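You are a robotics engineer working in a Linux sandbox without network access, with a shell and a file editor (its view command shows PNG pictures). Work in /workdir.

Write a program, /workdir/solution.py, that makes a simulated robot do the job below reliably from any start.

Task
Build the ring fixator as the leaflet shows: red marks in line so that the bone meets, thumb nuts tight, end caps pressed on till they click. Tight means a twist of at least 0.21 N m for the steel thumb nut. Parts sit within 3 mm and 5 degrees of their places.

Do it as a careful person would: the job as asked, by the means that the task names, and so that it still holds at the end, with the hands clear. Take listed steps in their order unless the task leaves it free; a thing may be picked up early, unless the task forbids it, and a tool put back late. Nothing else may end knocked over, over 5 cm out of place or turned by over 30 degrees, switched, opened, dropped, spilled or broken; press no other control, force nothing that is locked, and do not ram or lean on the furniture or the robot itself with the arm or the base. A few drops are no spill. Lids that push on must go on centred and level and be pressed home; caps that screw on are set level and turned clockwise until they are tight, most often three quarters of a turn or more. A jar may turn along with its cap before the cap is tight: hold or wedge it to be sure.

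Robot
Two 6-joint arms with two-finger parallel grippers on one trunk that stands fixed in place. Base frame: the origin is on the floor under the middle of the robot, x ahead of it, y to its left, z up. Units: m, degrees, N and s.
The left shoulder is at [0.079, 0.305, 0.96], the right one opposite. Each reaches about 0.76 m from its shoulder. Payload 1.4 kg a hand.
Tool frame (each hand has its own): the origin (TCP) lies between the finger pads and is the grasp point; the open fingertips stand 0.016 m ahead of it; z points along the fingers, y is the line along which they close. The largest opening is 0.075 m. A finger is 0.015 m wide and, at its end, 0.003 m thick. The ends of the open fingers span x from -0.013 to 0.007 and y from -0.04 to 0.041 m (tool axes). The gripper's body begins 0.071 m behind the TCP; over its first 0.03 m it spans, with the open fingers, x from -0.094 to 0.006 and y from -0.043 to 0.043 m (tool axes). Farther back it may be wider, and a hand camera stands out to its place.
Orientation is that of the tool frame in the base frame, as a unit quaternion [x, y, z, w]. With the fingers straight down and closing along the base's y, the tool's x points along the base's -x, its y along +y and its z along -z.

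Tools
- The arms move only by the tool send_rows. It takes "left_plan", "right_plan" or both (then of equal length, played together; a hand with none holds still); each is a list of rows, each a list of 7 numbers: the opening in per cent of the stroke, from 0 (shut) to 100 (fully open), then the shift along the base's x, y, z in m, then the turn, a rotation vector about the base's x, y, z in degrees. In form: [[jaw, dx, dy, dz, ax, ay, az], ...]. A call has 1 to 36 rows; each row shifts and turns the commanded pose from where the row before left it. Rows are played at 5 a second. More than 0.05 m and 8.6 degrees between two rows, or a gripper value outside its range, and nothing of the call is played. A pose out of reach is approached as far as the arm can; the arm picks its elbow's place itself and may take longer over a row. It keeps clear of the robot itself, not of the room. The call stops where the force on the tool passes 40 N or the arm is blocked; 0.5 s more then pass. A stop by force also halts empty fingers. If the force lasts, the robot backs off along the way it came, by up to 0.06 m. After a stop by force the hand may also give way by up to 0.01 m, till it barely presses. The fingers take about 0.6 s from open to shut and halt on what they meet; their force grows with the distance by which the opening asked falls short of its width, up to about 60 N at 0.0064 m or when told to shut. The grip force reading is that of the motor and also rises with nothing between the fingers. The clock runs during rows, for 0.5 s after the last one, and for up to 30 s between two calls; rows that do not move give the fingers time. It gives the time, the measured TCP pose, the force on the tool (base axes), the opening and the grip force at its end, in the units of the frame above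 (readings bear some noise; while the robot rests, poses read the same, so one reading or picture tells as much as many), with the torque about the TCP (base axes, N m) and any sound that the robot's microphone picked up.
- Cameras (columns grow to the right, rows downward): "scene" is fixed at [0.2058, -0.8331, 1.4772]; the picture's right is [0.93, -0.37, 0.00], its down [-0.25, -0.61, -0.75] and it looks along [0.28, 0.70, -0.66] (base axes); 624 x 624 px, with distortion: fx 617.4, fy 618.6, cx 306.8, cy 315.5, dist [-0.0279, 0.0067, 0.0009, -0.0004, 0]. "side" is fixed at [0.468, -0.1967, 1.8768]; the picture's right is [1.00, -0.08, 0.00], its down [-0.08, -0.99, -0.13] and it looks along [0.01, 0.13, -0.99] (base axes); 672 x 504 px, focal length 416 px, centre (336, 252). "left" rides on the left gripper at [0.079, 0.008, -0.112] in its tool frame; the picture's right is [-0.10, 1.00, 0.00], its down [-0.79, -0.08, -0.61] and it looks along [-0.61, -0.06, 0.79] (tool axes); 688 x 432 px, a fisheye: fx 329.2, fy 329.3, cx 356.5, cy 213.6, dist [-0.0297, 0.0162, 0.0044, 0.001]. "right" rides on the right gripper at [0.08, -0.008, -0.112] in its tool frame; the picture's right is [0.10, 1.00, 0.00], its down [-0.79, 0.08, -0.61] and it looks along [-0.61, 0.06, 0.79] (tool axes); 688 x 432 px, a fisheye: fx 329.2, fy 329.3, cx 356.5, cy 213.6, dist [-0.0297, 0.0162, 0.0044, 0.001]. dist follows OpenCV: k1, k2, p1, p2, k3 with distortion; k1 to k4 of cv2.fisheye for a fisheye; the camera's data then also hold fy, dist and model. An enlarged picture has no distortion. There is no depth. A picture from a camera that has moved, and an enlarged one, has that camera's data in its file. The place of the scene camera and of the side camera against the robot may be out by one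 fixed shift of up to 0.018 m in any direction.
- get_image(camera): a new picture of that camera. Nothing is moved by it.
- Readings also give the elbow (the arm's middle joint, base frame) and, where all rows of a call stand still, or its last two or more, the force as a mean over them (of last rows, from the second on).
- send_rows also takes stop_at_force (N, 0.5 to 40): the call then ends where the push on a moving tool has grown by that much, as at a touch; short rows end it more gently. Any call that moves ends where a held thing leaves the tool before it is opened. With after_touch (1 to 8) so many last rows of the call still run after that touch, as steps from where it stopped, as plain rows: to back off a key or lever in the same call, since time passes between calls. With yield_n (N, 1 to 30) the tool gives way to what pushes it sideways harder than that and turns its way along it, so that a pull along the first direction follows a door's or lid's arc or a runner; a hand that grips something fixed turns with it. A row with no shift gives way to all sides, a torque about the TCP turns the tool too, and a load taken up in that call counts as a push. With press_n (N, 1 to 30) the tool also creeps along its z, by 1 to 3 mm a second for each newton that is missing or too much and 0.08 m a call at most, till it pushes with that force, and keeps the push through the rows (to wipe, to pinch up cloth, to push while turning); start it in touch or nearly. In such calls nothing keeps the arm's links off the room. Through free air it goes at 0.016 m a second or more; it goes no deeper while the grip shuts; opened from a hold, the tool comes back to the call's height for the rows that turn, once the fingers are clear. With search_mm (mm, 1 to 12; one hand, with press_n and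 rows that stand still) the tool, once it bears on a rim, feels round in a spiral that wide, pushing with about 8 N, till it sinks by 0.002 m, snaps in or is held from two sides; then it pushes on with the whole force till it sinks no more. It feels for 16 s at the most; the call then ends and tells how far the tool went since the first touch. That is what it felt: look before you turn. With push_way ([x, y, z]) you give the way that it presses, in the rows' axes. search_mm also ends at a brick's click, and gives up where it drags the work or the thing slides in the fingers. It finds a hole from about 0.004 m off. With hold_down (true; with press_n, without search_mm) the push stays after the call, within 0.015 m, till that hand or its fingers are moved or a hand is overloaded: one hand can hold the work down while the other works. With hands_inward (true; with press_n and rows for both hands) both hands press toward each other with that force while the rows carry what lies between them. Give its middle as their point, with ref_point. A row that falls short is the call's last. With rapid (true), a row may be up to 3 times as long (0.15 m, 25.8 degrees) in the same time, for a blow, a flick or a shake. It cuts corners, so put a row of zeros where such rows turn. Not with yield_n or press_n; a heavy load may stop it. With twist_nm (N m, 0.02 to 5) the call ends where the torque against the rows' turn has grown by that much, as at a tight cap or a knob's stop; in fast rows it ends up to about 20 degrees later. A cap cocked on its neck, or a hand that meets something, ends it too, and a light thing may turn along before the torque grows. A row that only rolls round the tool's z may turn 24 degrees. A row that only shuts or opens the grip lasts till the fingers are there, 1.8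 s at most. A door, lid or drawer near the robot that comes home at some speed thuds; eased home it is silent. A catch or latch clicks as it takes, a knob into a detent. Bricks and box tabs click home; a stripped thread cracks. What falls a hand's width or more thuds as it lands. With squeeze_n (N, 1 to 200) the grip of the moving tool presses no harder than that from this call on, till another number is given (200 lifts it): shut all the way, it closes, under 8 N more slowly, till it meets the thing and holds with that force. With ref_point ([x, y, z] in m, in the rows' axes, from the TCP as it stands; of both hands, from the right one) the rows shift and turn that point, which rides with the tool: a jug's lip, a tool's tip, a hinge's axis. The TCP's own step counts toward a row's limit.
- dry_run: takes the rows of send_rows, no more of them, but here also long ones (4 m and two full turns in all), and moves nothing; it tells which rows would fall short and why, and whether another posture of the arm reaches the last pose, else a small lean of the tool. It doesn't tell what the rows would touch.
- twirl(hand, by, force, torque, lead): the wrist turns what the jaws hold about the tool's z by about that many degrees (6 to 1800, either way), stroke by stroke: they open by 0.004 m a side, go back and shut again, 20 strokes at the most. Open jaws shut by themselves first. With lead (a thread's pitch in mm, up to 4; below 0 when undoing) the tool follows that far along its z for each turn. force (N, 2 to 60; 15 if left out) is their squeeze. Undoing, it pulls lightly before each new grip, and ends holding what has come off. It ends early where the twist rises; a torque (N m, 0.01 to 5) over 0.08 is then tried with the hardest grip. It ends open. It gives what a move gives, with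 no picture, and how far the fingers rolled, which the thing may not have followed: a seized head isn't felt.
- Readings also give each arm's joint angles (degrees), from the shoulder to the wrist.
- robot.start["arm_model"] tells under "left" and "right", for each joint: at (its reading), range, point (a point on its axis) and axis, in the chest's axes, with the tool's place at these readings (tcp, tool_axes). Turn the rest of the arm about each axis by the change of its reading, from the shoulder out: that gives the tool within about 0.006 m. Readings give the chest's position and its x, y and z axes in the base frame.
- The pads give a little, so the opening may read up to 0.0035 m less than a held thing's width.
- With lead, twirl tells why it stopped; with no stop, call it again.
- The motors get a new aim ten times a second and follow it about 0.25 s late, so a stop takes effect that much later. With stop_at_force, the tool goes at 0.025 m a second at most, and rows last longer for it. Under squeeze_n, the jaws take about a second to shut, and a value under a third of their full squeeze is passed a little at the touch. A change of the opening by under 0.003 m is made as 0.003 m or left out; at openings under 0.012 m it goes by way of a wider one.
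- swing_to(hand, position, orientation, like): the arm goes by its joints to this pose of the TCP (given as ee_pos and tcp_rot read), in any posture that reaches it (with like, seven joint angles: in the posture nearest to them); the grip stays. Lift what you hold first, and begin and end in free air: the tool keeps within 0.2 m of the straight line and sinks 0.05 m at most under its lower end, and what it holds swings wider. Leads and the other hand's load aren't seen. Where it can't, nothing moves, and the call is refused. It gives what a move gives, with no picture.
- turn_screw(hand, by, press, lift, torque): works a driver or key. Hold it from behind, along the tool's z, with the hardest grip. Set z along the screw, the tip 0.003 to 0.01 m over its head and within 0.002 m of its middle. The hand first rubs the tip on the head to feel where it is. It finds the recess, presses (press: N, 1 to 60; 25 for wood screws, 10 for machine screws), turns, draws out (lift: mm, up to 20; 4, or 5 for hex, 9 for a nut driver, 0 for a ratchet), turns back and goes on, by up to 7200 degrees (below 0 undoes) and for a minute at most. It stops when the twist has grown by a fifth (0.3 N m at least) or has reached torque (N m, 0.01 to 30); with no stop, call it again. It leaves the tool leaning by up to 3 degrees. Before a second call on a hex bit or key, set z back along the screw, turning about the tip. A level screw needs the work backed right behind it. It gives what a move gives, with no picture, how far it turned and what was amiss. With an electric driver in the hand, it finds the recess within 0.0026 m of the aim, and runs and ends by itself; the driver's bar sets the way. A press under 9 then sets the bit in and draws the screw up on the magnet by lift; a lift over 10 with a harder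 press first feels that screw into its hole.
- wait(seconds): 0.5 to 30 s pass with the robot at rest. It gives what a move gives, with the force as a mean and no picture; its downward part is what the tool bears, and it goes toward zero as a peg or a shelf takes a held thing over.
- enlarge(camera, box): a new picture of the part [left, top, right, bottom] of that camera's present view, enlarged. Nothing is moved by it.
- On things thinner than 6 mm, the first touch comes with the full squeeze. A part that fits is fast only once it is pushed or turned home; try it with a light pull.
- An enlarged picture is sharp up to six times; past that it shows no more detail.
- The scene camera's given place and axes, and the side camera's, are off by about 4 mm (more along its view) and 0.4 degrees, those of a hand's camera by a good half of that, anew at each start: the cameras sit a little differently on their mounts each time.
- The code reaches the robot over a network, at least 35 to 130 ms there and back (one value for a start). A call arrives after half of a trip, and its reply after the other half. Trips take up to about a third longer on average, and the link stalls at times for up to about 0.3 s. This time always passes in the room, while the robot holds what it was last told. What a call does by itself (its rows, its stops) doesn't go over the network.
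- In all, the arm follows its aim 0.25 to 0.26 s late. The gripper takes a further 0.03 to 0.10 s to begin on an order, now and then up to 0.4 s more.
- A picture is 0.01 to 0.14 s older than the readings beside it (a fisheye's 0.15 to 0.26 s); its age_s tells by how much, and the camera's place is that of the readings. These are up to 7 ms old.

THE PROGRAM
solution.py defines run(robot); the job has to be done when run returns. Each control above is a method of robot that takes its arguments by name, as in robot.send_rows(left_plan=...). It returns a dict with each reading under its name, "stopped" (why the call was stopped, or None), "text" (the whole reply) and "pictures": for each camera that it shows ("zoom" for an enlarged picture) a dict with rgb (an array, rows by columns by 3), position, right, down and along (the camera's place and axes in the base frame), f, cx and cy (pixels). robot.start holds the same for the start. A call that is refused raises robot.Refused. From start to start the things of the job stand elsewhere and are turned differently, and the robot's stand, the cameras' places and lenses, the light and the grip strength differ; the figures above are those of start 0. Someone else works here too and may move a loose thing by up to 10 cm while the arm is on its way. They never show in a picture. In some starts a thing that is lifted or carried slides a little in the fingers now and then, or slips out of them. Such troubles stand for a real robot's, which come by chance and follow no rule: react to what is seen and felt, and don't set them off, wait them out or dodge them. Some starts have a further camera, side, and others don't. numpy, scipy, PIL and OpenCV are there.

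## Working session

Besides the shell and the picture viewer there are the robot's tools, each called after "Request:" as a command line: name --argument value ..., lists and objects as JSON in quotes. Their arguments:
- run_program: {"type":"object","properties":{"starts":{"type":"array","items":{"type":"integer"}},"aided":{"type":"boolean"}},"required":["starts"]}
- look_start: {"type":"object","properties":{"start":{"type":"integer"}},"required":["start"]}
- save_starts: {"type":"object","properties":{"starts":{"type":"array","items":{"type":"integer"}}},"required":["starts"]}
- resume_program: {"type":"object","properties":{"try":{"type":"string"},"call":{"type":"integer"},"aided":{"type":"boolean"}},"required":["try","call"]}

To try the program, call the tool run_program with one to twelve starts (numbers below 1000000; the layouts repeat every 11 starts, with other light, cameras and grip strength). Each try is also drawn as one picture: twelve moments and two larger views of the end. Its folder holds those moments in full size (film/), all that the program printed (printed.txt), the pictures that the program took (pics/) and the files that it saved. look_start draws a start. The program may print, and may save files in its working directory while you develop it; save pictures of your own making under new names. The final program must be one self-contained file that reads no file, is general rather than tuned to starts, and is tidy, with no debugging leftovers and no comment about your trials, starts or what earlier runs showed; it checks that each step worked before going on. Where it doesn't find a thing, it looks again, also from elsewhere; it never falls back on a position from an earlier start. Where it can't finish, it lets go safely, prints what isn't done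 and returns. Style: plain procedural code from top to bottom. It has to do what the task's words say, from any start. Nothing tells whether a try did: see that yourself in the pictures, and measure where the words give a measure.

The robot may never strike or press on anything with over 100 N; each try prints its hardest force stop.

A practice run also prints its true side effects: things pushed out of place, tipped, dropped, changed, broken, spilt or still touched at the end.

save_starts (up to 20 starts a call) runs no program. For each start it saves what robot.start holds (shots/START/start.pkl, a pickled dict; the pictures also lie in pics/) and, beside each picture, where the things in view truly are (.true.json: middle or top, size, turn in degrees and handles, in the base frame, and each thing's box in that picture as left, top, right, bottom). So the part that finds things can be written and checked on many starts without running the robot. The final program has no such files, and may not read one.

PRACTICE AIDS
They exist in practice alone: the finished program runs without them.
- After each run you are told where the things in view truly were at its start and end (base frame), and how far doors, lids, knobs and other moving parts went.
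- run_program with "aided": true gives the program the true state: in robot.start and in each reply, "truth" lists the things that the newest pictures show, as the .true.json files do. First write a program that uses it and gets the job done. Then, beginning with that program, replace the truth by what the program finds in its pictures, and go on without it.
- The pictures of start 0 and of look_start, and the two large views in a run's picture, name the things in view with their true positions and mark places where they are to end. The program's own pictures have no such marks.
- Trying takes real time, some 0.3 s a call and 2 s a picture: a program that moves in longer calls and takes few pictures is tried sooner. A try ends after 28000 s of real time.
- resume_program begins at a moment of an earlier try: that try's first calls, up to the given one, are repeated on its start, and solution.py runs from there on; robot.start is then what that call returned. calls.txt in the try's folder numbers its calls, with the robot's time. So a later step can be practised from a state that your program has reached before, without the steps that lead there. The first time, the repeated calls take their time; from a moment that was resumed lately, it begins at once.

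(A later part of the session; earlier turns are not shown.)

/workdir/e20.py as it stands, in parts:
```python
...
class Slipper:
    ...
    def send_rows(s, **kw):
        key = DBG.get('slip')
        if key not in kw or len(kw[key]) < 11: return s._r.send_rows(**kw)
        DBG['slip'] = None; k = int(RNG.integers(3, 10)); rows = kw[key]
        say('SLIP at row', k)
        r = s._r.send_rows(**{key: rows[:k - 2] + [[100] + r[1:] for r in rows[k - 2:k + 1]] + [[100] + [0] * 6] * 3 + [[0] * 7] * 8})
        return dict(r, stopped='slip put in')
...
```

Request:
run_program --starts '[56,57,59,60,63,65,66]' --aided true

```text
start 56: the program ran to its end; ended at 1797 s after 833 calls; force stops 0; side effects: none; picture: runs/029_start56/film.png
truly, at the start (base frame, m): fixator base middle [0.433, 0.2, 0.826], turned -90.0 degrees; blue fixator ring middle [0.449, 0.4, 0.788], turned -35.0 degrees; gold fixator ring middle [0.555, -0.011, 0.786], turned -161.0 degrees; long spacer middle [0.472, 0.578, 0.775], turned -94.0 degrees; short spacer middle [0.476, 0.632, 0.768], turned -94.0 degrees; steel collar middle [0.281, -0.145, 0.752], turned -89.0 degrees; long spacer middle [0.527, 0.574, 0.775], turned -94.0 degrees; short spacer middle [0.531, 0.628, 0.768], turned -94.0 degrees; steel collar middle [0.336, -0.144, 0.752], turned -89.0 degrees; long spacer middle [0.582, 0.57, 0.775], turned -94.0 degrees; short spacer middle [0.586, 0.624, 0.768], turned -94.0 degrees; steel collar middle [0.391, -0.143, 0.752], turned -89.0 degrees; steel thumb nut middle [0.282, -0.195, 0.755], turned -89.0 degrees; end cap middle [0.283, -0.245, 0.756], turned -89.0 degrees; steel thumb nut middle [0.337, -0.194, 0.755], turned -89.0 degrees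; end cap middle [0.337, -0.244, 0.756], turned -89.0 degrees
truly, at the end (base frame, m): fixator base middle [0.433, 0.2, 0.826], turned -90.0 degrees; blue fixator ring middle [0.434, 0.201, 0.816], turned -90.0 degrees; gold fixator ring middle [0.555, -0.011, 0.786], turned -161.0 degrees; long spacer middle [0.494, 0.2, 0.841], turned -59.0 degrees; short spacer middle [0.494, 0.2, 0.788], turned -150.0 degrees; steel collar middle [0.281, -0.145, 0.752], turned -89.0 degrees; long spacer middle [0.436, -0.017, 0.747], turned -4.0 degrees; short spacer middle [0.403, 0.148, 0.788], turned -1.0 degrees; steel collar middle [0.336, -0.144, 0.752], turned -89.0 degrees; long spacer middle [0.35, 0.031, 0.747], turned 29.0 degrees; short spacer middle [0.403, 0.251, 0.788], turned 167.0 degrees; steel collar middle [0.391, -0.143, 0.752], turned -89.0 degrees; steel thumb nut middle [0.282, -0.195, 0.755], turned -89.0 degrees; end cap middle [0.283, -0.245, 0.756], turned -89.0 degrees; steel thumb nut middle [0.337, -0.194, 0.755], turned -89.0 degrees; end cap middle [0.337, -0.244, 0.756], turned -89.0 degrees
Stopped no long spacer could be put on ('long spacer', 1)
calls 833 clock 1797.2

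start 57: the program ran to its end; ended at 687 s after 402 calls; force stops 0; side effects: none; picture: runs/029_start57/film.png
truly, at the start (base frame, m): fixator base middle [0.578, -0.054, 0.826], turned -90.0 degrees; blue fixator ring middle [0.62, 0.159, 0.788], turned -11.0 degrees; gold fixator ring middle [0.487, -0.275, 0.786], turned -178.0 degrees; long spacer middle [0.495, 0.304, 0.775], turned -56.0 degrees; short spacer middle [0.464, 0.35, 0.768], turned -56.0 degrees; steel collar middle [0.509, -0.398, 0.752], turned -95.0 degrees; long spacer middle [0.541, 0.335, 0.775], turned -56.0 degrees; short spacer middle [0.51, 0.38, 0.768], turned -56.0 degrees; steel collar middle [0.564, -0.402, 0.752], turned -95.0 degrees; long spacer middle [0.586, 0.366, 0.775], turned -56.0 degrees; short spacer middle [0.556, 0.411, 0.768], turned -56.0 degrees; steel collar middle [0.619, -0.407, 0.752], turned -95.0 degrees; steel thumb nut middle [0.505, -0.448, 0.755], turned -95.0 degrees; end cap middle [0.501, -0.498, 0.756], turned -95.0 degrees; steel thumb nut middle [0.56, -0.452, 0.755], turned -95.0 degrees; end cap middle [0.556, -0.502, 0.756], turned -95.0 degrees
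truly, at the end (base frame, m): fixator base middle [0.578, -0.054, 0.826], turned -90.0 degrees; blue fixator ring middle [0.578, -0.053, 0.816], turned -90.0 degrees; gold fixator ring middle [0.487, -0.275, 0.786], turned -178.0 degrees; long spacer middle [0.548, -0.002, 0.841], turned -25.0 degrees; short spacer middle [0.549, -0.106, 0.788], turned -98.0 degrees; steel collar middle [0.509, -0.398, 0.752], turned -95.0 degrees; long spacer middle [0.49, 0.368, 0.755], turned -90.0 degrees; short spacer middle [0.548, -0.003, 0.788], turned -36.0 degrees; steel collar middle [0.564, -0.402, 0.752], turned -95.0 degrees; long spacer middle [0.638, -0.053, 0.841], turned -59.0 degrees; short spacer middle [0.638, -0.053, 0.788], turned -78.0 degrees; steel collar middle [0.619, -0.407, 0.752], turned -95.0 degrees; steel thumb nut middle [0.505, -0.448, 0.755], turned -95.0 degrees; end cap middle [0.501, -0.498, 0.756], turned -95.0 degrees; steel thumb nut middle [0.56, -0.452, 0.755], turned -95.0 degrees; end cap middle [0.556, -0.502, 0.756], turned -95.0 degrees
Stopped no long spacer is to be found that can be brought to its place ('long spacer', 2)
calls 402 clock 686.8

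start 59: the program ran to its end; ended at 497 s after 269 calls; force stops 0; side effects: none; picture: runs/029_start59/film.png
truly, at the start (base frame, m): fixator base middle [0.533, 0.0, 0.826], turned -90.0 degrees; blue fixator ring middle [0.657, 0.206, 0.788], turned -5.0 degrees; gold fixator ring middle [0.652, -0.21, 0.786], turned -166.0 degrees; long spacer middle [0.37, 0.297, 0.775], turned -111.0 degrees; short spacer middle [0.389, 0.348, 0.768], turned -111.0 degrees; steel collar middle [0.405, -0.37, 0.752], turned -86.0 degrees; long spacer middle [0.421, 0.277, 0.775], turned -111.0 degrees; short spacer middle [0.441, 0.328, 0.768], turned -111.0 degrees; steel collar middle [0.459, -0.367, 0.752], turned -86.0 degrees; long spacer middle [0.473, 0.257, 0.775], turned -111.0 degrees; short spacer middle [0.492, 0.309, 0.768], turned -111.0 degrees; steel collar middle [0.514, -0.363, 0.752], turned -86.0 degrees; steel thumb nut middle [0.408, -0.42, 0.755], turned -86.0 degrees; end cap middle [0.411, -0.47, 0.756], turned -86.0 degrees; steel thumb nut middle [0.463, -0.416, 0.755], turned -86.0 degrees; end cap middle [0.466, -0.466, 0.756], turned -86.0 degrees
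truly, at the end (base frame, m): fixator base middle [0.533, 0.0, 0.826], turned -90.0 degrees; blue fixator ring middle [0.657, 0.206, 0.788], turned -5.0 degrees; gold fixator ring middle [0.652, -0.21, 0.786], turned -166.0 degrees; long spacer middle [0.347, 0.257, 0.752], turned -148.0 degrees; short spacer middle [0.503, 0.052, 0.788], turned 150.0 degrees; steel collar middle [0.405, -0.37, 0.752], turned -86.0 degrees; long spacer middle [0.383, 0.156, 0.767], turned -156.0 degrees; short spacer middle [0.443, 0.266, 0.755], turned -60.0 degrees; steel collar middle [0.459, -0.367, 0.752], turned -86.0 degrees; long spacer middle [0.461, 0.157, 0.767], turned -155.0 degrees; short spacer middle [0.593, 0.0, 0.788], turned -62.0 degrees; steel collar middle [0.514, -0.363, 0.752], turned -86.0 degrees; steel thumb nut middle [0.408, -0.42, 0.755], turned -86.0 degrees; end cap middle [0.411, -0.47, 0.756], turned -86.0 degrees; steel thumb nut middle [0.463, -0.416, 0.755], turned -86.0 degrees; end cap middle [0.466, -0.466, 0.756], turned -86.0 degrees
Stopped no short spacer could be put on ('short spacer', 2)
calls 269 clock 497.0

start 60: the program ran to its end; ended at 1317 s after 690 calls; force stops 0; side effects: none; picture: runs/029_start60/film.png
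truly, at the start (base frame, m): fixator base middle [0.55, -0.004, 0.826], turned -88.0 degrees; blue fixator ring middle [0.548, 0.2, 0.788], turned -35.0 degrees; gold fixator ring middle [0.508, -0.207, 0.786], turned -160.0 degrees; long spacer middle [0.485, 0.394, 0.775], turned -105.0 degrees; short spacer middle [0.5, 0.447, 0.768], turned -105.0 degrees; steel collar middle [0.451, -0.356, 0.752], turned -93.0 degrees; long spacer middle [0.538, 0.379, 0.775], turned -105.0 degrees; short spacer middle [0.553, 0.432, 0.768], turned -105.0 degrees; steel collar middle [0.506, -0.359, 0.752], turned -93.0 degrees; long spacer middle [0.591, 0.365, 0.775], turned -105.0 degrees; short spacer middle [0.606, 0.418, 0.768], turned -105.0 degrees; steel collar middle [0.561, -0.361, 0.752], turned -93.0 degrees; steel thumb nut middle [0.449, -0.406, 0.755], turned -93.0 degrees; end cap middle [0.447, -0.456, 0.756], turned -93.0 degrees; steel thumb nut middle [0.504, -0.409, 0.755], turned -93.0 degrees; end cap middle [0.502, -0.459, 0.756], turned -93.0 degrees
truly, at the end (base frame, m): fixator base middle [0.55, -0.003, 0.826], turned -88.0 degrees; blue fixator ring middle [0.551, -0.004, 0.816], turned -88.0 degrees; gold fixator ring middle [0.551, -0.004, 0.875], turned -88.0 degrees; long spacer middle [0.611, -0.002, 0.841], turned -83.0 degrees; short spacer middle [0.61, -0.001, 0.788], turned -120.0 degrees; steel collar middle [0.611, -0.001, 0.879], turned 4.0 degrees; long spacer middle [0.522, -0.057, 0.841], turned 123.0 degrees; short spacer middle [0.518, 0.048, 0.788], turned -97.0 degrees; steel collar middle [0.518, 0.047, 0.879], turned 15.0 degrees; long spacer middle [0.518, 0.047, 0.841], turned 38.0 degrees; short spacer middle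 [0.522, -0.056, 0.788], turned 12.0 degrees; steel collar middle [0.713, -0.226, 0.748], turned 20.0 degrees; steel thumb nut middle [0.449, -0.406, 0.755], turned -93.0 degrees; end cap middle [0.447, -0.456, 0.756], turned -93.0 degrees; steel thumb nut middle [0.504, -0.409, 0.755], turned -93.0 degrees; end cap middle [0.502, -0.459, 0.756], turned -93.0 degrees
Stopped no collar is to be found that can be brought to its place ('collar', 2)
calls 690 clock 1316.8

start 63: the program ran to its end; ended at 1338 s after 664 calls; force stops 0; side effects: none; picture: runs/029_start63/film.png
truly, at the start (base frame, m): fixator base middle [0.533, 0.1, 0.826], turned -90.0 degrees; blue fixator ring middle [0.548, 0.3, 0.788], turned -35.0 degrees; gold fixator ring middle [0.593, -0.094, 0.786], turned -165.0 degrees; long spacer middle [0.507, 0.459, 0.775], turned -94.0 degrees; short spacer middle [0.511, 0.513, 0.768], turned -94.0 degrees; steel collar middle [0.463, -0.239, 0.752], turned -111.0 degrees; long spacer middle [0.562, 0.454, 0.775], turned -94.0 degrees; short spacer middle [0.566, 0.509, 0.768], turned -94.0 degrees; steel collar middle [0.514, -0.259, 0.752], turned -111.0 degrees; long spacer middle [0.617, 0.45, 0.775], turned -94.0 degrees; short spacer middle [0.621, 0.505, 0.768], turned -94.0 degrees; steel collar middle [0.566, -0.279, 0.752], turned -111.0 degrees; steel thumb nut middle [0.445, -0.286, 0.755], turned -111.0 degrees; end cap middle [0.427, -0.333, 0.756], turned -111.0 degrees; steel thumb nut middle [0.496, -0.306, 0.755], turned -111.0 degrees; end cap middle [0.478, -0.352, 0.756], turned -111.0 degrees
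truly, at the end (base frame, m): fixator base middle [0.533, 0.1, 0.826], turned -90.0 degrees; blue fixator ring middle [0.533, 0.1, 0.816], turned -90.0 degrees; gold fixator ring middle [0.411, -0.101, 0.777], turned -23.0 degrees; long spacer middle [0.593, 0.099, 0.841], turned -64.0 degrees; short spacer middle [0.593, 0.1, 0.788], turned -86.0 degrees; steel collar middle [0.463, -0.239, 0.752], turned -111.0 degrees; long spacer middle [0.503, 0.152, 0.841], turned -102.0 degrees; short spacer middle [0.503, 0.048, 0.788], turned -78.0 degrees; steel collar middle [0.514, -0.259, 0.752], turned -111.0 degrees; long spacer middle [0.504, 0.048, 0.841], turned -74.0 degrees; short spacer middle [0.503, 0.152, 0.788], turned -128.0 degrees; steel collar middle [0.566, -0.279, 0.752], turned -111.0 degrees; steel thumb nut middle [0.445, -0.286, 0.755], turned -111.0 degrees; end cap middle [0.427, -0.333, 0.756], turned -111.0 degrees; steel thumb nut middle [0.496, -0.306, 0.755], turned -111.0 degrees; end cap middle [0.478, -0.352, 0.756], turned -111.0 degrees
Stopped no gold ring is to be found that can be brought to its place ('gold ring', None)
calls 664 clock 1337.6

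start 65: the program ran to its end; ended at 2024 s after 1074 calls; force stops 1, the hardest at 40 N; side effects: none; picture: runs/029_start65/film.png
truly, at the start (base frame, m): fixator base middle [0.533, 0.2, 0.826], turned -90.0 degrees; blue fixator ring middle [0.446, 0.397, 0.788], turned -70.0 degrees; gold fixator ring middle [0.522, 0.011, 0.786], turned -169.0 degrees; long spacer middle [0.424, 0.578, 0.775], turned -85.0 degrees; short spacer middle [0.419, 0.633, 0.768], turned -85.0 degrees; steel collar middle [0.46, -0.152, 0.752], turned -83.0 degrees; long spacer middle [0.479, 0.583, 0.775], turned -85.0 degrees; short spacer middle [0.474, 0.638, 0.768], turned -85.0 degrees; steel collar middle [0.515, -0.145, 0.752], turned -83.0 degrees; long spacer middle [0.533, 0.588, 0.775], turned -85.0 degrees; short spacer middle [0.529, 0.642, 0.768], turned -85.0 degrees; steel collar middle [0.569, -0.138, 0.752], turned -83.0 degrees; steel thumb nut middle [0.466, -0.201, 0.755], turned -83.0 degrees; end cap middle [0.472, -0.251, 0.756], turned -83.0 degrees; steel thumb nut middle [0.521, -0.194, 0.755], turned -83.0 degrees; end cap middle [0.527, -0.244, 0.756], turned -83.0 degrees
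truly, at the end (base frame, m): fixator base middle [0.534, 0.2, 0.826], turned -90.0 degrees; blue fixator ring middle [0.534, 0.2, 0.816], turned -90.0 degrees; gold fixator ring middle [0.534, 0.2, 0.875], turned -90.0 degrees; long spacer middle [0.503, 0.148, 0.841], turned 143.0 degrees; short spacer middle [0.503, 0.147, 0.788], turned -103.0 degrees; steel collar middle [0.593, 0.2, 0.879], turned -37.0 degrees; long spacer middle [0.504, 0.251, 0.841], turned 168.0 degrees; short spacer middle [0.593, 0.199, 0.788], turned -124.0 degrees; steel collar middle [0.504, 0.252, 0.879], turned 2.0 degrees; long spacer middle [0.594, 0.199, 0.841], turned -144.0 degrees; short spacer middle [0.504, 0.252, 0.788], turned -1.0 degrees; steel collar middle [0.503, 0.148, 0.879], turned -124.0 degrees; steel thumb nut middle [0.594, 0.2, 0.891], turned -114.0 degrees; end cap middle [0.504, 0.252, 0.911], turned -160.0 degrees; steel thumb nut middle [0.521, -0.194, 0.755], turned -83.0 degrees; end cap middle [0.594, 0.2, 0.911], turned 143.0 degrees
built
calls 1074 clock 2023.5

start 66: the program ran to its end; ended at 2496 s after 1468 calls; force stops 0; side effects: none; picture: runs/029_start66/film.png
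truly, at the start (base frame, m): fixator base middle [0.533, -0.1, 0.826], turned -90.0 degrees; blue fixator ring middle [0.548, 0.1, 0.788], turned -35.0 degrees; gold fixator ring middle [0.484, -0.293, 0.786], turned -177.0 degrees; long spacer middle [0.448, 0.313, 0.775], turned -118.0 degrees; short spacer middle [0.473, 0.361, 0.768], turned -118.0 degrees; steel collar middle [0.488, -0.435, 0.752], turned -102.0 degrees; long spacer middle [0.496, 0.287, 0.775], turned -118.0 degrees; short spacer middle [0.522, 0.335, 0.768], turned -118.0 degrees; steel collar middle [0.542, -0.446, 0.752], turned -102.0 degrees; long spacer middle [0.545, 0.261, 0.775], turned -118.0 degrees; short spacer middle [0.57, 0.31, 0.768], turned -118.0 degrees; steel collar middle [0.596, -0.457, 0.752], turned -102.0 degrees; steel thumb nut middle [0.478, -0.484, 0.755], turned -102.0 degrees; end cap middle [0.468, -0.533, 0.756], turned -102.0 degrees; steel thumb nut middle [0.532, -0.495, 0.755], turned -102.0 degrees; end cap middle [0.522, -0.544, 0.756], turned -102.0 degrees
truly, at the end (base frame, m): fixator base middle [0.533, -0.1, 0.826], turned -90.0 degrees; blue fixator ring middle [0.534, -0.1, 0.816], turned -90.0 degrees; gold fixator ring middle [0.533, -0.1, 0.875], turned -90.0 degrees; long spacer middle [0.503, -0.153, 0.841], turned -55.0 degrees; short spacer middle [0.504, -0.048, 0.788], turned -105.0 degrees; steel collar middle [0.592, -0.1, 0.879], turned -2.0 degrees; long spacer middle [0.503, -0.049, 0.841], turned -83.0 degrees; short spacer middle [0.503, -0.152, 0.788], turned -37.0 degrees; steel collar middle [0.502, -0.048, 0.879], turned 14.0 degrees; long spacer middle [0.593, -0.101, 0.841], turned 91.0 degrees; short spacer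 middle [0.593, -0.1, 0.788], turned -119.0 degrees; steel collar middle [0.503, -0.152, 0.879], turned -60.0 degrees; steel thumb nut middle [0.593, -0.1, 0.891], turned -14.0 degrees; end cap middle [0.503, -0.048, 0.911], turned -16.0 degrees; steel thumb nut middle [0.532, -0.495, 0.755], turned -102.0 degrees; end cap middle [0.593, -0.1, 0.911], turned -22.0 degrees
While freeing the hands, the part has slipped out of the fingers.
While freeing the hands, the part has slipped out of the fingers.
built
calls 1468 clock 2495.8
```

```bash
cd /workdir && cat > tv.sh <<'E'
#!/bin/bash
# tv.sh run from to
awk -F'[][ ]+' -v a=$2 -v b=$3 '$2>=a && $2<=b' runs/$1/trace.txt | grep -v "spot \[\| frame \|twists\|>> recover\|>> empty\|error put\|checkpoint\| height \|>> set_down" | sed 's/  */ /g; s/tilt.pick.place.drop.cost//; s/\[ /[/g' | sed -E 's/(surveyed [A-Za-z]+).*/\1/; s/(unsettled \[[^]]*\]).*/\1/; s/ picked F.* op/ picked op/' | cut -c1-${4:-150}
E
chmod +x tv.sh; for s in 56 57 59 60 63 65 66; do echo == $s; grep "SLIP\|!!\|STOPPED.*force" runs/029_start$s/trace.txt | grep -v "slipped out" | sed 's/ [0-9]*s\]/]/; s/!! [A-Za-z]* in//; s/SLIP at row/S/' | cut -c1-70 | tr '\n' ' '; echo; done; ./tv.sh 029_start59 120 270
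```

```text
== 56
[126] S 6 [141] S 4 [198] S 3 [294] S 5 [336]  locate: the long spacer is not where it was [350] S 7 [380] S 3 [391]  grasp: the long spacer has been shifted [445]  grasp: the long spacer has been shifted [451]  grasp: the long spacer has been shifted [465]  grasp: the fingers do not get round the part [474]  grasp: the long spacer has been shifted [608]  grasp: the long spacer has been shifted [614]  grasp: the long spacer has been shifted [620]  grasp: the long spacer has been shifted [723]  locate: the long spacer is not where it was [832]  bring: no long spacer could be put on 
== 57
[143] S 6 [159] S 7 [196] S 4 [382] S 7 [401]  find_way: no long spacer is to be found that can be brought to  
== 59
[105]  locate: the short spacer is not where it was [137] S 5 [154] S 9 [170] S 3 [188] S 9 [242] S 4 [252]  locate: the long spacer is not where it was [258]  locate: the long spacer is not where it was [264]  locate: the long spacer is not where it was [268]  bring: no short spacer could be put on 
== 60
[136] S 3 [202] S 4 [300] S 7 [320] S 6 [345] S 9 [461] S 8 [689]  find_way: no collar is to be found that can be brought to its p 
== 63
[71] S 6 [126] S 3 [263] S 8 [279] S 6 [296] S 3 [390]  grasp: the fingers do not get round the part [441] S 6 [663]  find_way: no gold ring is to be found that can be brought to it 
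== 65
[76] S 7 [93] S 7 [109] S 6 [154]  locate: the short spacer is not where it was [157] STOPPED: stopped in row 29 (left hand): the force on the tool pa [157]  play: the left arm was stopped (stopped in row 29 (left hand):  [226]  play: the left arm was stopped (stopped in row 4 (left hand): t [234]  grasp: the short spacer has been shifted [241]  play: the left arm was stopped (stopped in row 24 (left hand):  [336] S 7 [352] S 3 [367] S 5 [477] S 9 [596] S 9 [836] S 4 [855] S 3 [894] S 9 [985]  play: the right arm was stopped (stopped in row 3 (right hand): [1033]  play: the left arm was stopped (stopped in row 15 (left hand): 
== 66
[117] S 7 [165] S 4 [179]  locate: the long spacer is not where it was [267]  locate: the long spacer is not where it was [325] S 5 [420] S 9 [471] S 6 [790] S 7 [805] S 4 [820] S 5 [920]  put_on: the end cap does not go on [1046]  put_on: the end cap does not go on [1143]  put_on: the end cap does not go on [1257]  put_on: the end cap does not go on [1343]  put_on: the end cap does not go on 
[124 190s] slid [-2.9 1. -107.3] of 107.8 F [1.1 0.2 0.4] Tq [0.05 0.02 0.01] op 14.9
[129 196s] pick short spacer left [0.4593 0.3323 0.7434]  [40. -63. -36. 32. 0.]
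[131 200s] locate 0.99 [-0.3 -1.2 -0.6] colour 1.00
[135 206s] locate 1.0 [-0.4 0.9 0.5] colour 1.00
[137 209s] picked op 14.9
[137 209s] SLIP at row 5
[138 213s] HEARD: thud
[138 213s] !! Mishap in play: the part has slipped out of the fingers
[141 217s] >> look_again
[145 224s] surveyed True
[145 224s] pick short spacer left [0.4581 0.3312 0.7434]  [40. 45. -36. 32. 0.]
[147 228s] locate 0.97 [-0.7 1.6 0.2] colour 1.00
[151 235s] locate 0.97 [-0.5 -2. 0.1] colour 1.00
[154 239s] picked op 13.9
[154 239s] SLIP at row 9
[155 244s] HEARD: thud
[155 244s] !! Mishap in play: the part has slipped out of the fingers
[158 248s] >> look_again
[162 255s] surveyed True
[162 255s] pick short spacer left [0.4896 0.2814 0.7434]  [40. -75. -36. 32. 1.]
[164 262s] locate 0.97 [0.9 0. -0.6] colour 1.00
[168 268s] locate 0.97 [-0.3 0.2 -0. ] colour 1.00
[170 271s] picked op 14.6
[170 271s] SLIP at row 3
[171 275s] !! Mishap in play: the part has slipped out of the fingers
[174 279s] >> look_again
[178 286s] surveyed True
[178 286s] >> way_to_stand None
[178 286s] >> way_to_clear long spacer left lean 0 tilt 35 pick -72 place -84 drop 0 cost -2.4 goal [0.44 0.2 0.735] lean 0
[178 286s] pick long spacer left [0.438 0.2796 0.7434]  [35. -72. -84. 0. -2.]
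[180 299s] locate 0.93 [1.4 0.5 -0.4] colour 1.00
[185 309s] unsettled [-1.2 0. -0.5]
[186 309s] locate 0.95 [-0.2 0.3 0.5] colour 1.00
[188 312s] picked op 14.6
[188 312s] SLIP at row 9
[189 317s] HEARD: thud
[189 317s] !! Mishap in play: the part has slipped out of the fingers
[192 320s] >> look_again
[196 328s] surveyed True
[196 328s] >> way_to_stand None
[196 328s] >> way_to_clear long spacer left lean 0 tilt 35 pick -48 place -87 drop 0 cost -2.4 goal [0.48 0.16 0.735] lean 0
[196 328s] pick long spacer left [0.4915 0.2622 0.7434]  [35. -48. -87. 0. -2.]
[198 338s] locate 0.95 [0.8 -0.8 -1. ] colour 0.96
[202 344s] locate 0.92 [-0.7 -0. 0.5] colour 0.96
[204 347s] picked op 13.9
[206 351s] hold 0.92 [-0.2 1. 1.5] mm [0.2 -0.2 0. ] deg op 13.9
[211 359s] slid [-1.7 -0.7 -0.5] of 4.0 F [-1.5 0.8 5.6] Tq [0.02 -0.01 0.02] op 13.9
[214 363s] >> way_to_stand None
[214 363s] >> way_to_clear long spacer left lean 0 tilt 35 pick -57 place -90 drop 0 cost -2.4 goal [0.4 0.16 0.735] lean 0
[214 363s] pick long spacer left [0.4358 0.2035 0.7434]  [35. -57. -90. 0. -2.]
[216 371s] locate 0.98 [4. -2.4 -8.1] colour 1.00
[221 380s] locate 0.99 [-0.1 0.6 0.5] colour 1.00
[223 382s] picked op 14.2
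[225 386s] hold 0.98 [0.5 0. -0.3] mm [-0.4 -0.4 -0. ] deg op 13.9
[227 390s] unsettled [1.4 0.9 0. ]
[231 396s] slid [-0.2 -0.9 0.2] of 4.0 F [-1. 1.3 7.1] Tq [0.06 0.01 -0.03] op 13.9
[234 400s] >> way_to_stand None
[234 400s] >> way_to_clear long spacer left lean 0 tilt 35 pick -69 place -54 drop 0 cost -2.3 goal [0.48 0.4 0.735] lean 0
[234 400s] pick long spacer left [0.3867 0.2999 0.7434]  [35. -69. -54. 0. -2.]
[236 407s] locate 1.0 [2.5 0.4 -0.1] colour 1.00
[239 412s] locate 0.99 [-0.4 -1.2 0.5] colour 1.00
[242 416s] picked op 14.9
[242 416s] SLIP at row 4
[243 420s] !! Mishap in play: the part has slipped out of the fingers
[246 424s] >> look_again
[250 431s] surveyed True
[250 431s] >> way_to_stand None
[250 431s] >> way_to_clear long spacer left lean 0 tilt 35 pick 69 place -54 drop 0 cost -2.3 goal [0.48 0.4 0.735] lean 0
[250 431s] pick long spacer left [0.3888 0.2992 0.7439]  [35. 69. -54. 0. -2.]
[252 440s] !! Unseen in locate: the long spacer is not where it was
[252 440s] locate 0.24 [0. 0. 0.] colour 0.04
[252 440s] >> look_again
[256 448s] surveyed True
[256 448s] >> way_to_stand None
[256 448s] >> way_to_clear long spacer left lean 87 tilt 120 pick -63 place -60 drop 0 cost -2.8 goal [0.386 -0.056 0.743] lean 90
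[256 448s] pick long spacer left [0.3763 0.237 0.7502]  [120. -63. -60. 0. -3.]
[258 463s] !! Unseen in locate: the long spacer is not where it was
[258 463s] locate 0.44 [0. 0. 0.] colour 1.00
[258 463s] >> look_again
[262 471s] surveyed True
[262 471s] >> way_to_stand None
[262 471s] >> way_to_clear long spacer left lean 92 tilt -55 pick -69 place -90 drop 0 cost -2.4 goal [0.36 0.172 0.743] lean 90
[262 471s] pick long spacer left [0.3743 0.2339 0.7498]  [-55. -69. -90. 0. -2.]
[264 484s] !! Unseen in locate: the long spacer is not where it was
[264 484s] locate 0.33 [0. 0. 0.] colour 0.71
[264 484s] >> look_again
[268 492s] surveyed True
[268 492s] !! Unfinished in bring: no short spacer could be put on
```

```bash
cd /workdir && ls && wc -l src/* && cat tv.sh && ls runs | tail -20
```

```text
all.py
build.py
cam.py
d.py
dbg.py
dev.py
dims.py
e1.py
e10.py
e11.py
e12.py
e13.py
e14.py
e15.py
e16.py
e17.py
e18.py
e2.py
e20.py
e3.py
e4.py
e5.py
e6.py
e7.py
e8.py
e9.py
ed.py
kin.py
lg.py
lint.py
models.py
mont.py
old
pics
runs
shots
show.py
solution.py
src
start0
t1.py
t10.py
t11.py
t12.py
t13.py
t14.py
t15.py
t16.py
t17.py
t18.py
t19.py
t2.py
t20.py
t21.py
t22.py
t23.py
t24.py
t25.py
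t26.py
t27.py
t28.py
t29.py
t3.py
t30.py
t31.py
t32.py
t33.py
t34.py
t35.py
t36.py
t37.py
t38.py
t4.py
t40.py
t41.py
t42.py
t43.py
t44.py
t45.py
t46.py
t47.py
t48.py
t5.py
t6.py
t7.py
t8.py
t9.py
tmp
tr.py
tv.sh
vis.py
xlib.py
xp.py
   82 src/00_head.py
   93 src/10_geom.py
  121 src/20_kin.py
   84 src/30_cam.py
  148 src/40_move.py
  161 src/50_plan.py
  107 src/55_models.py
  117 src/60_vis.py
  134 src/65_find.py
  210 src/66_survey.py
  302 src/70_handle.py
  206 src/80_main.py
 1765 total
#!/bin/bash
# tv.sh run from to
awk -F'[][ ]+' -v a=$2 -v b=$3 '$2>=a && $2<=b' runs/$1/trace.txt | grep -v "spot \[\| frame \|twists\|>> recover\|>> empty\|error put\|checkpoint\| height \|>> set_down" | sed 's/  */ /g; s/tilt.pick.place.drop.cost//; s/\[ /[/g' | sed -E 's/(surveyed [A-Za-z]+).*/\1/; s/(unsettled \[[^]]*\]).*/\1/; s/ picked F.* op/ picked op/' | cut -c1-${4:-150}
027_start52
027_start54
028_start55
028_start56
028_start57
028_start58
028_start59
028_start60
028_start61
028_start62
028_start63
028_start64
028_start65
029_start56
029_start57
029_start59
029_start60
029_start63
029_start65
029_start66
```

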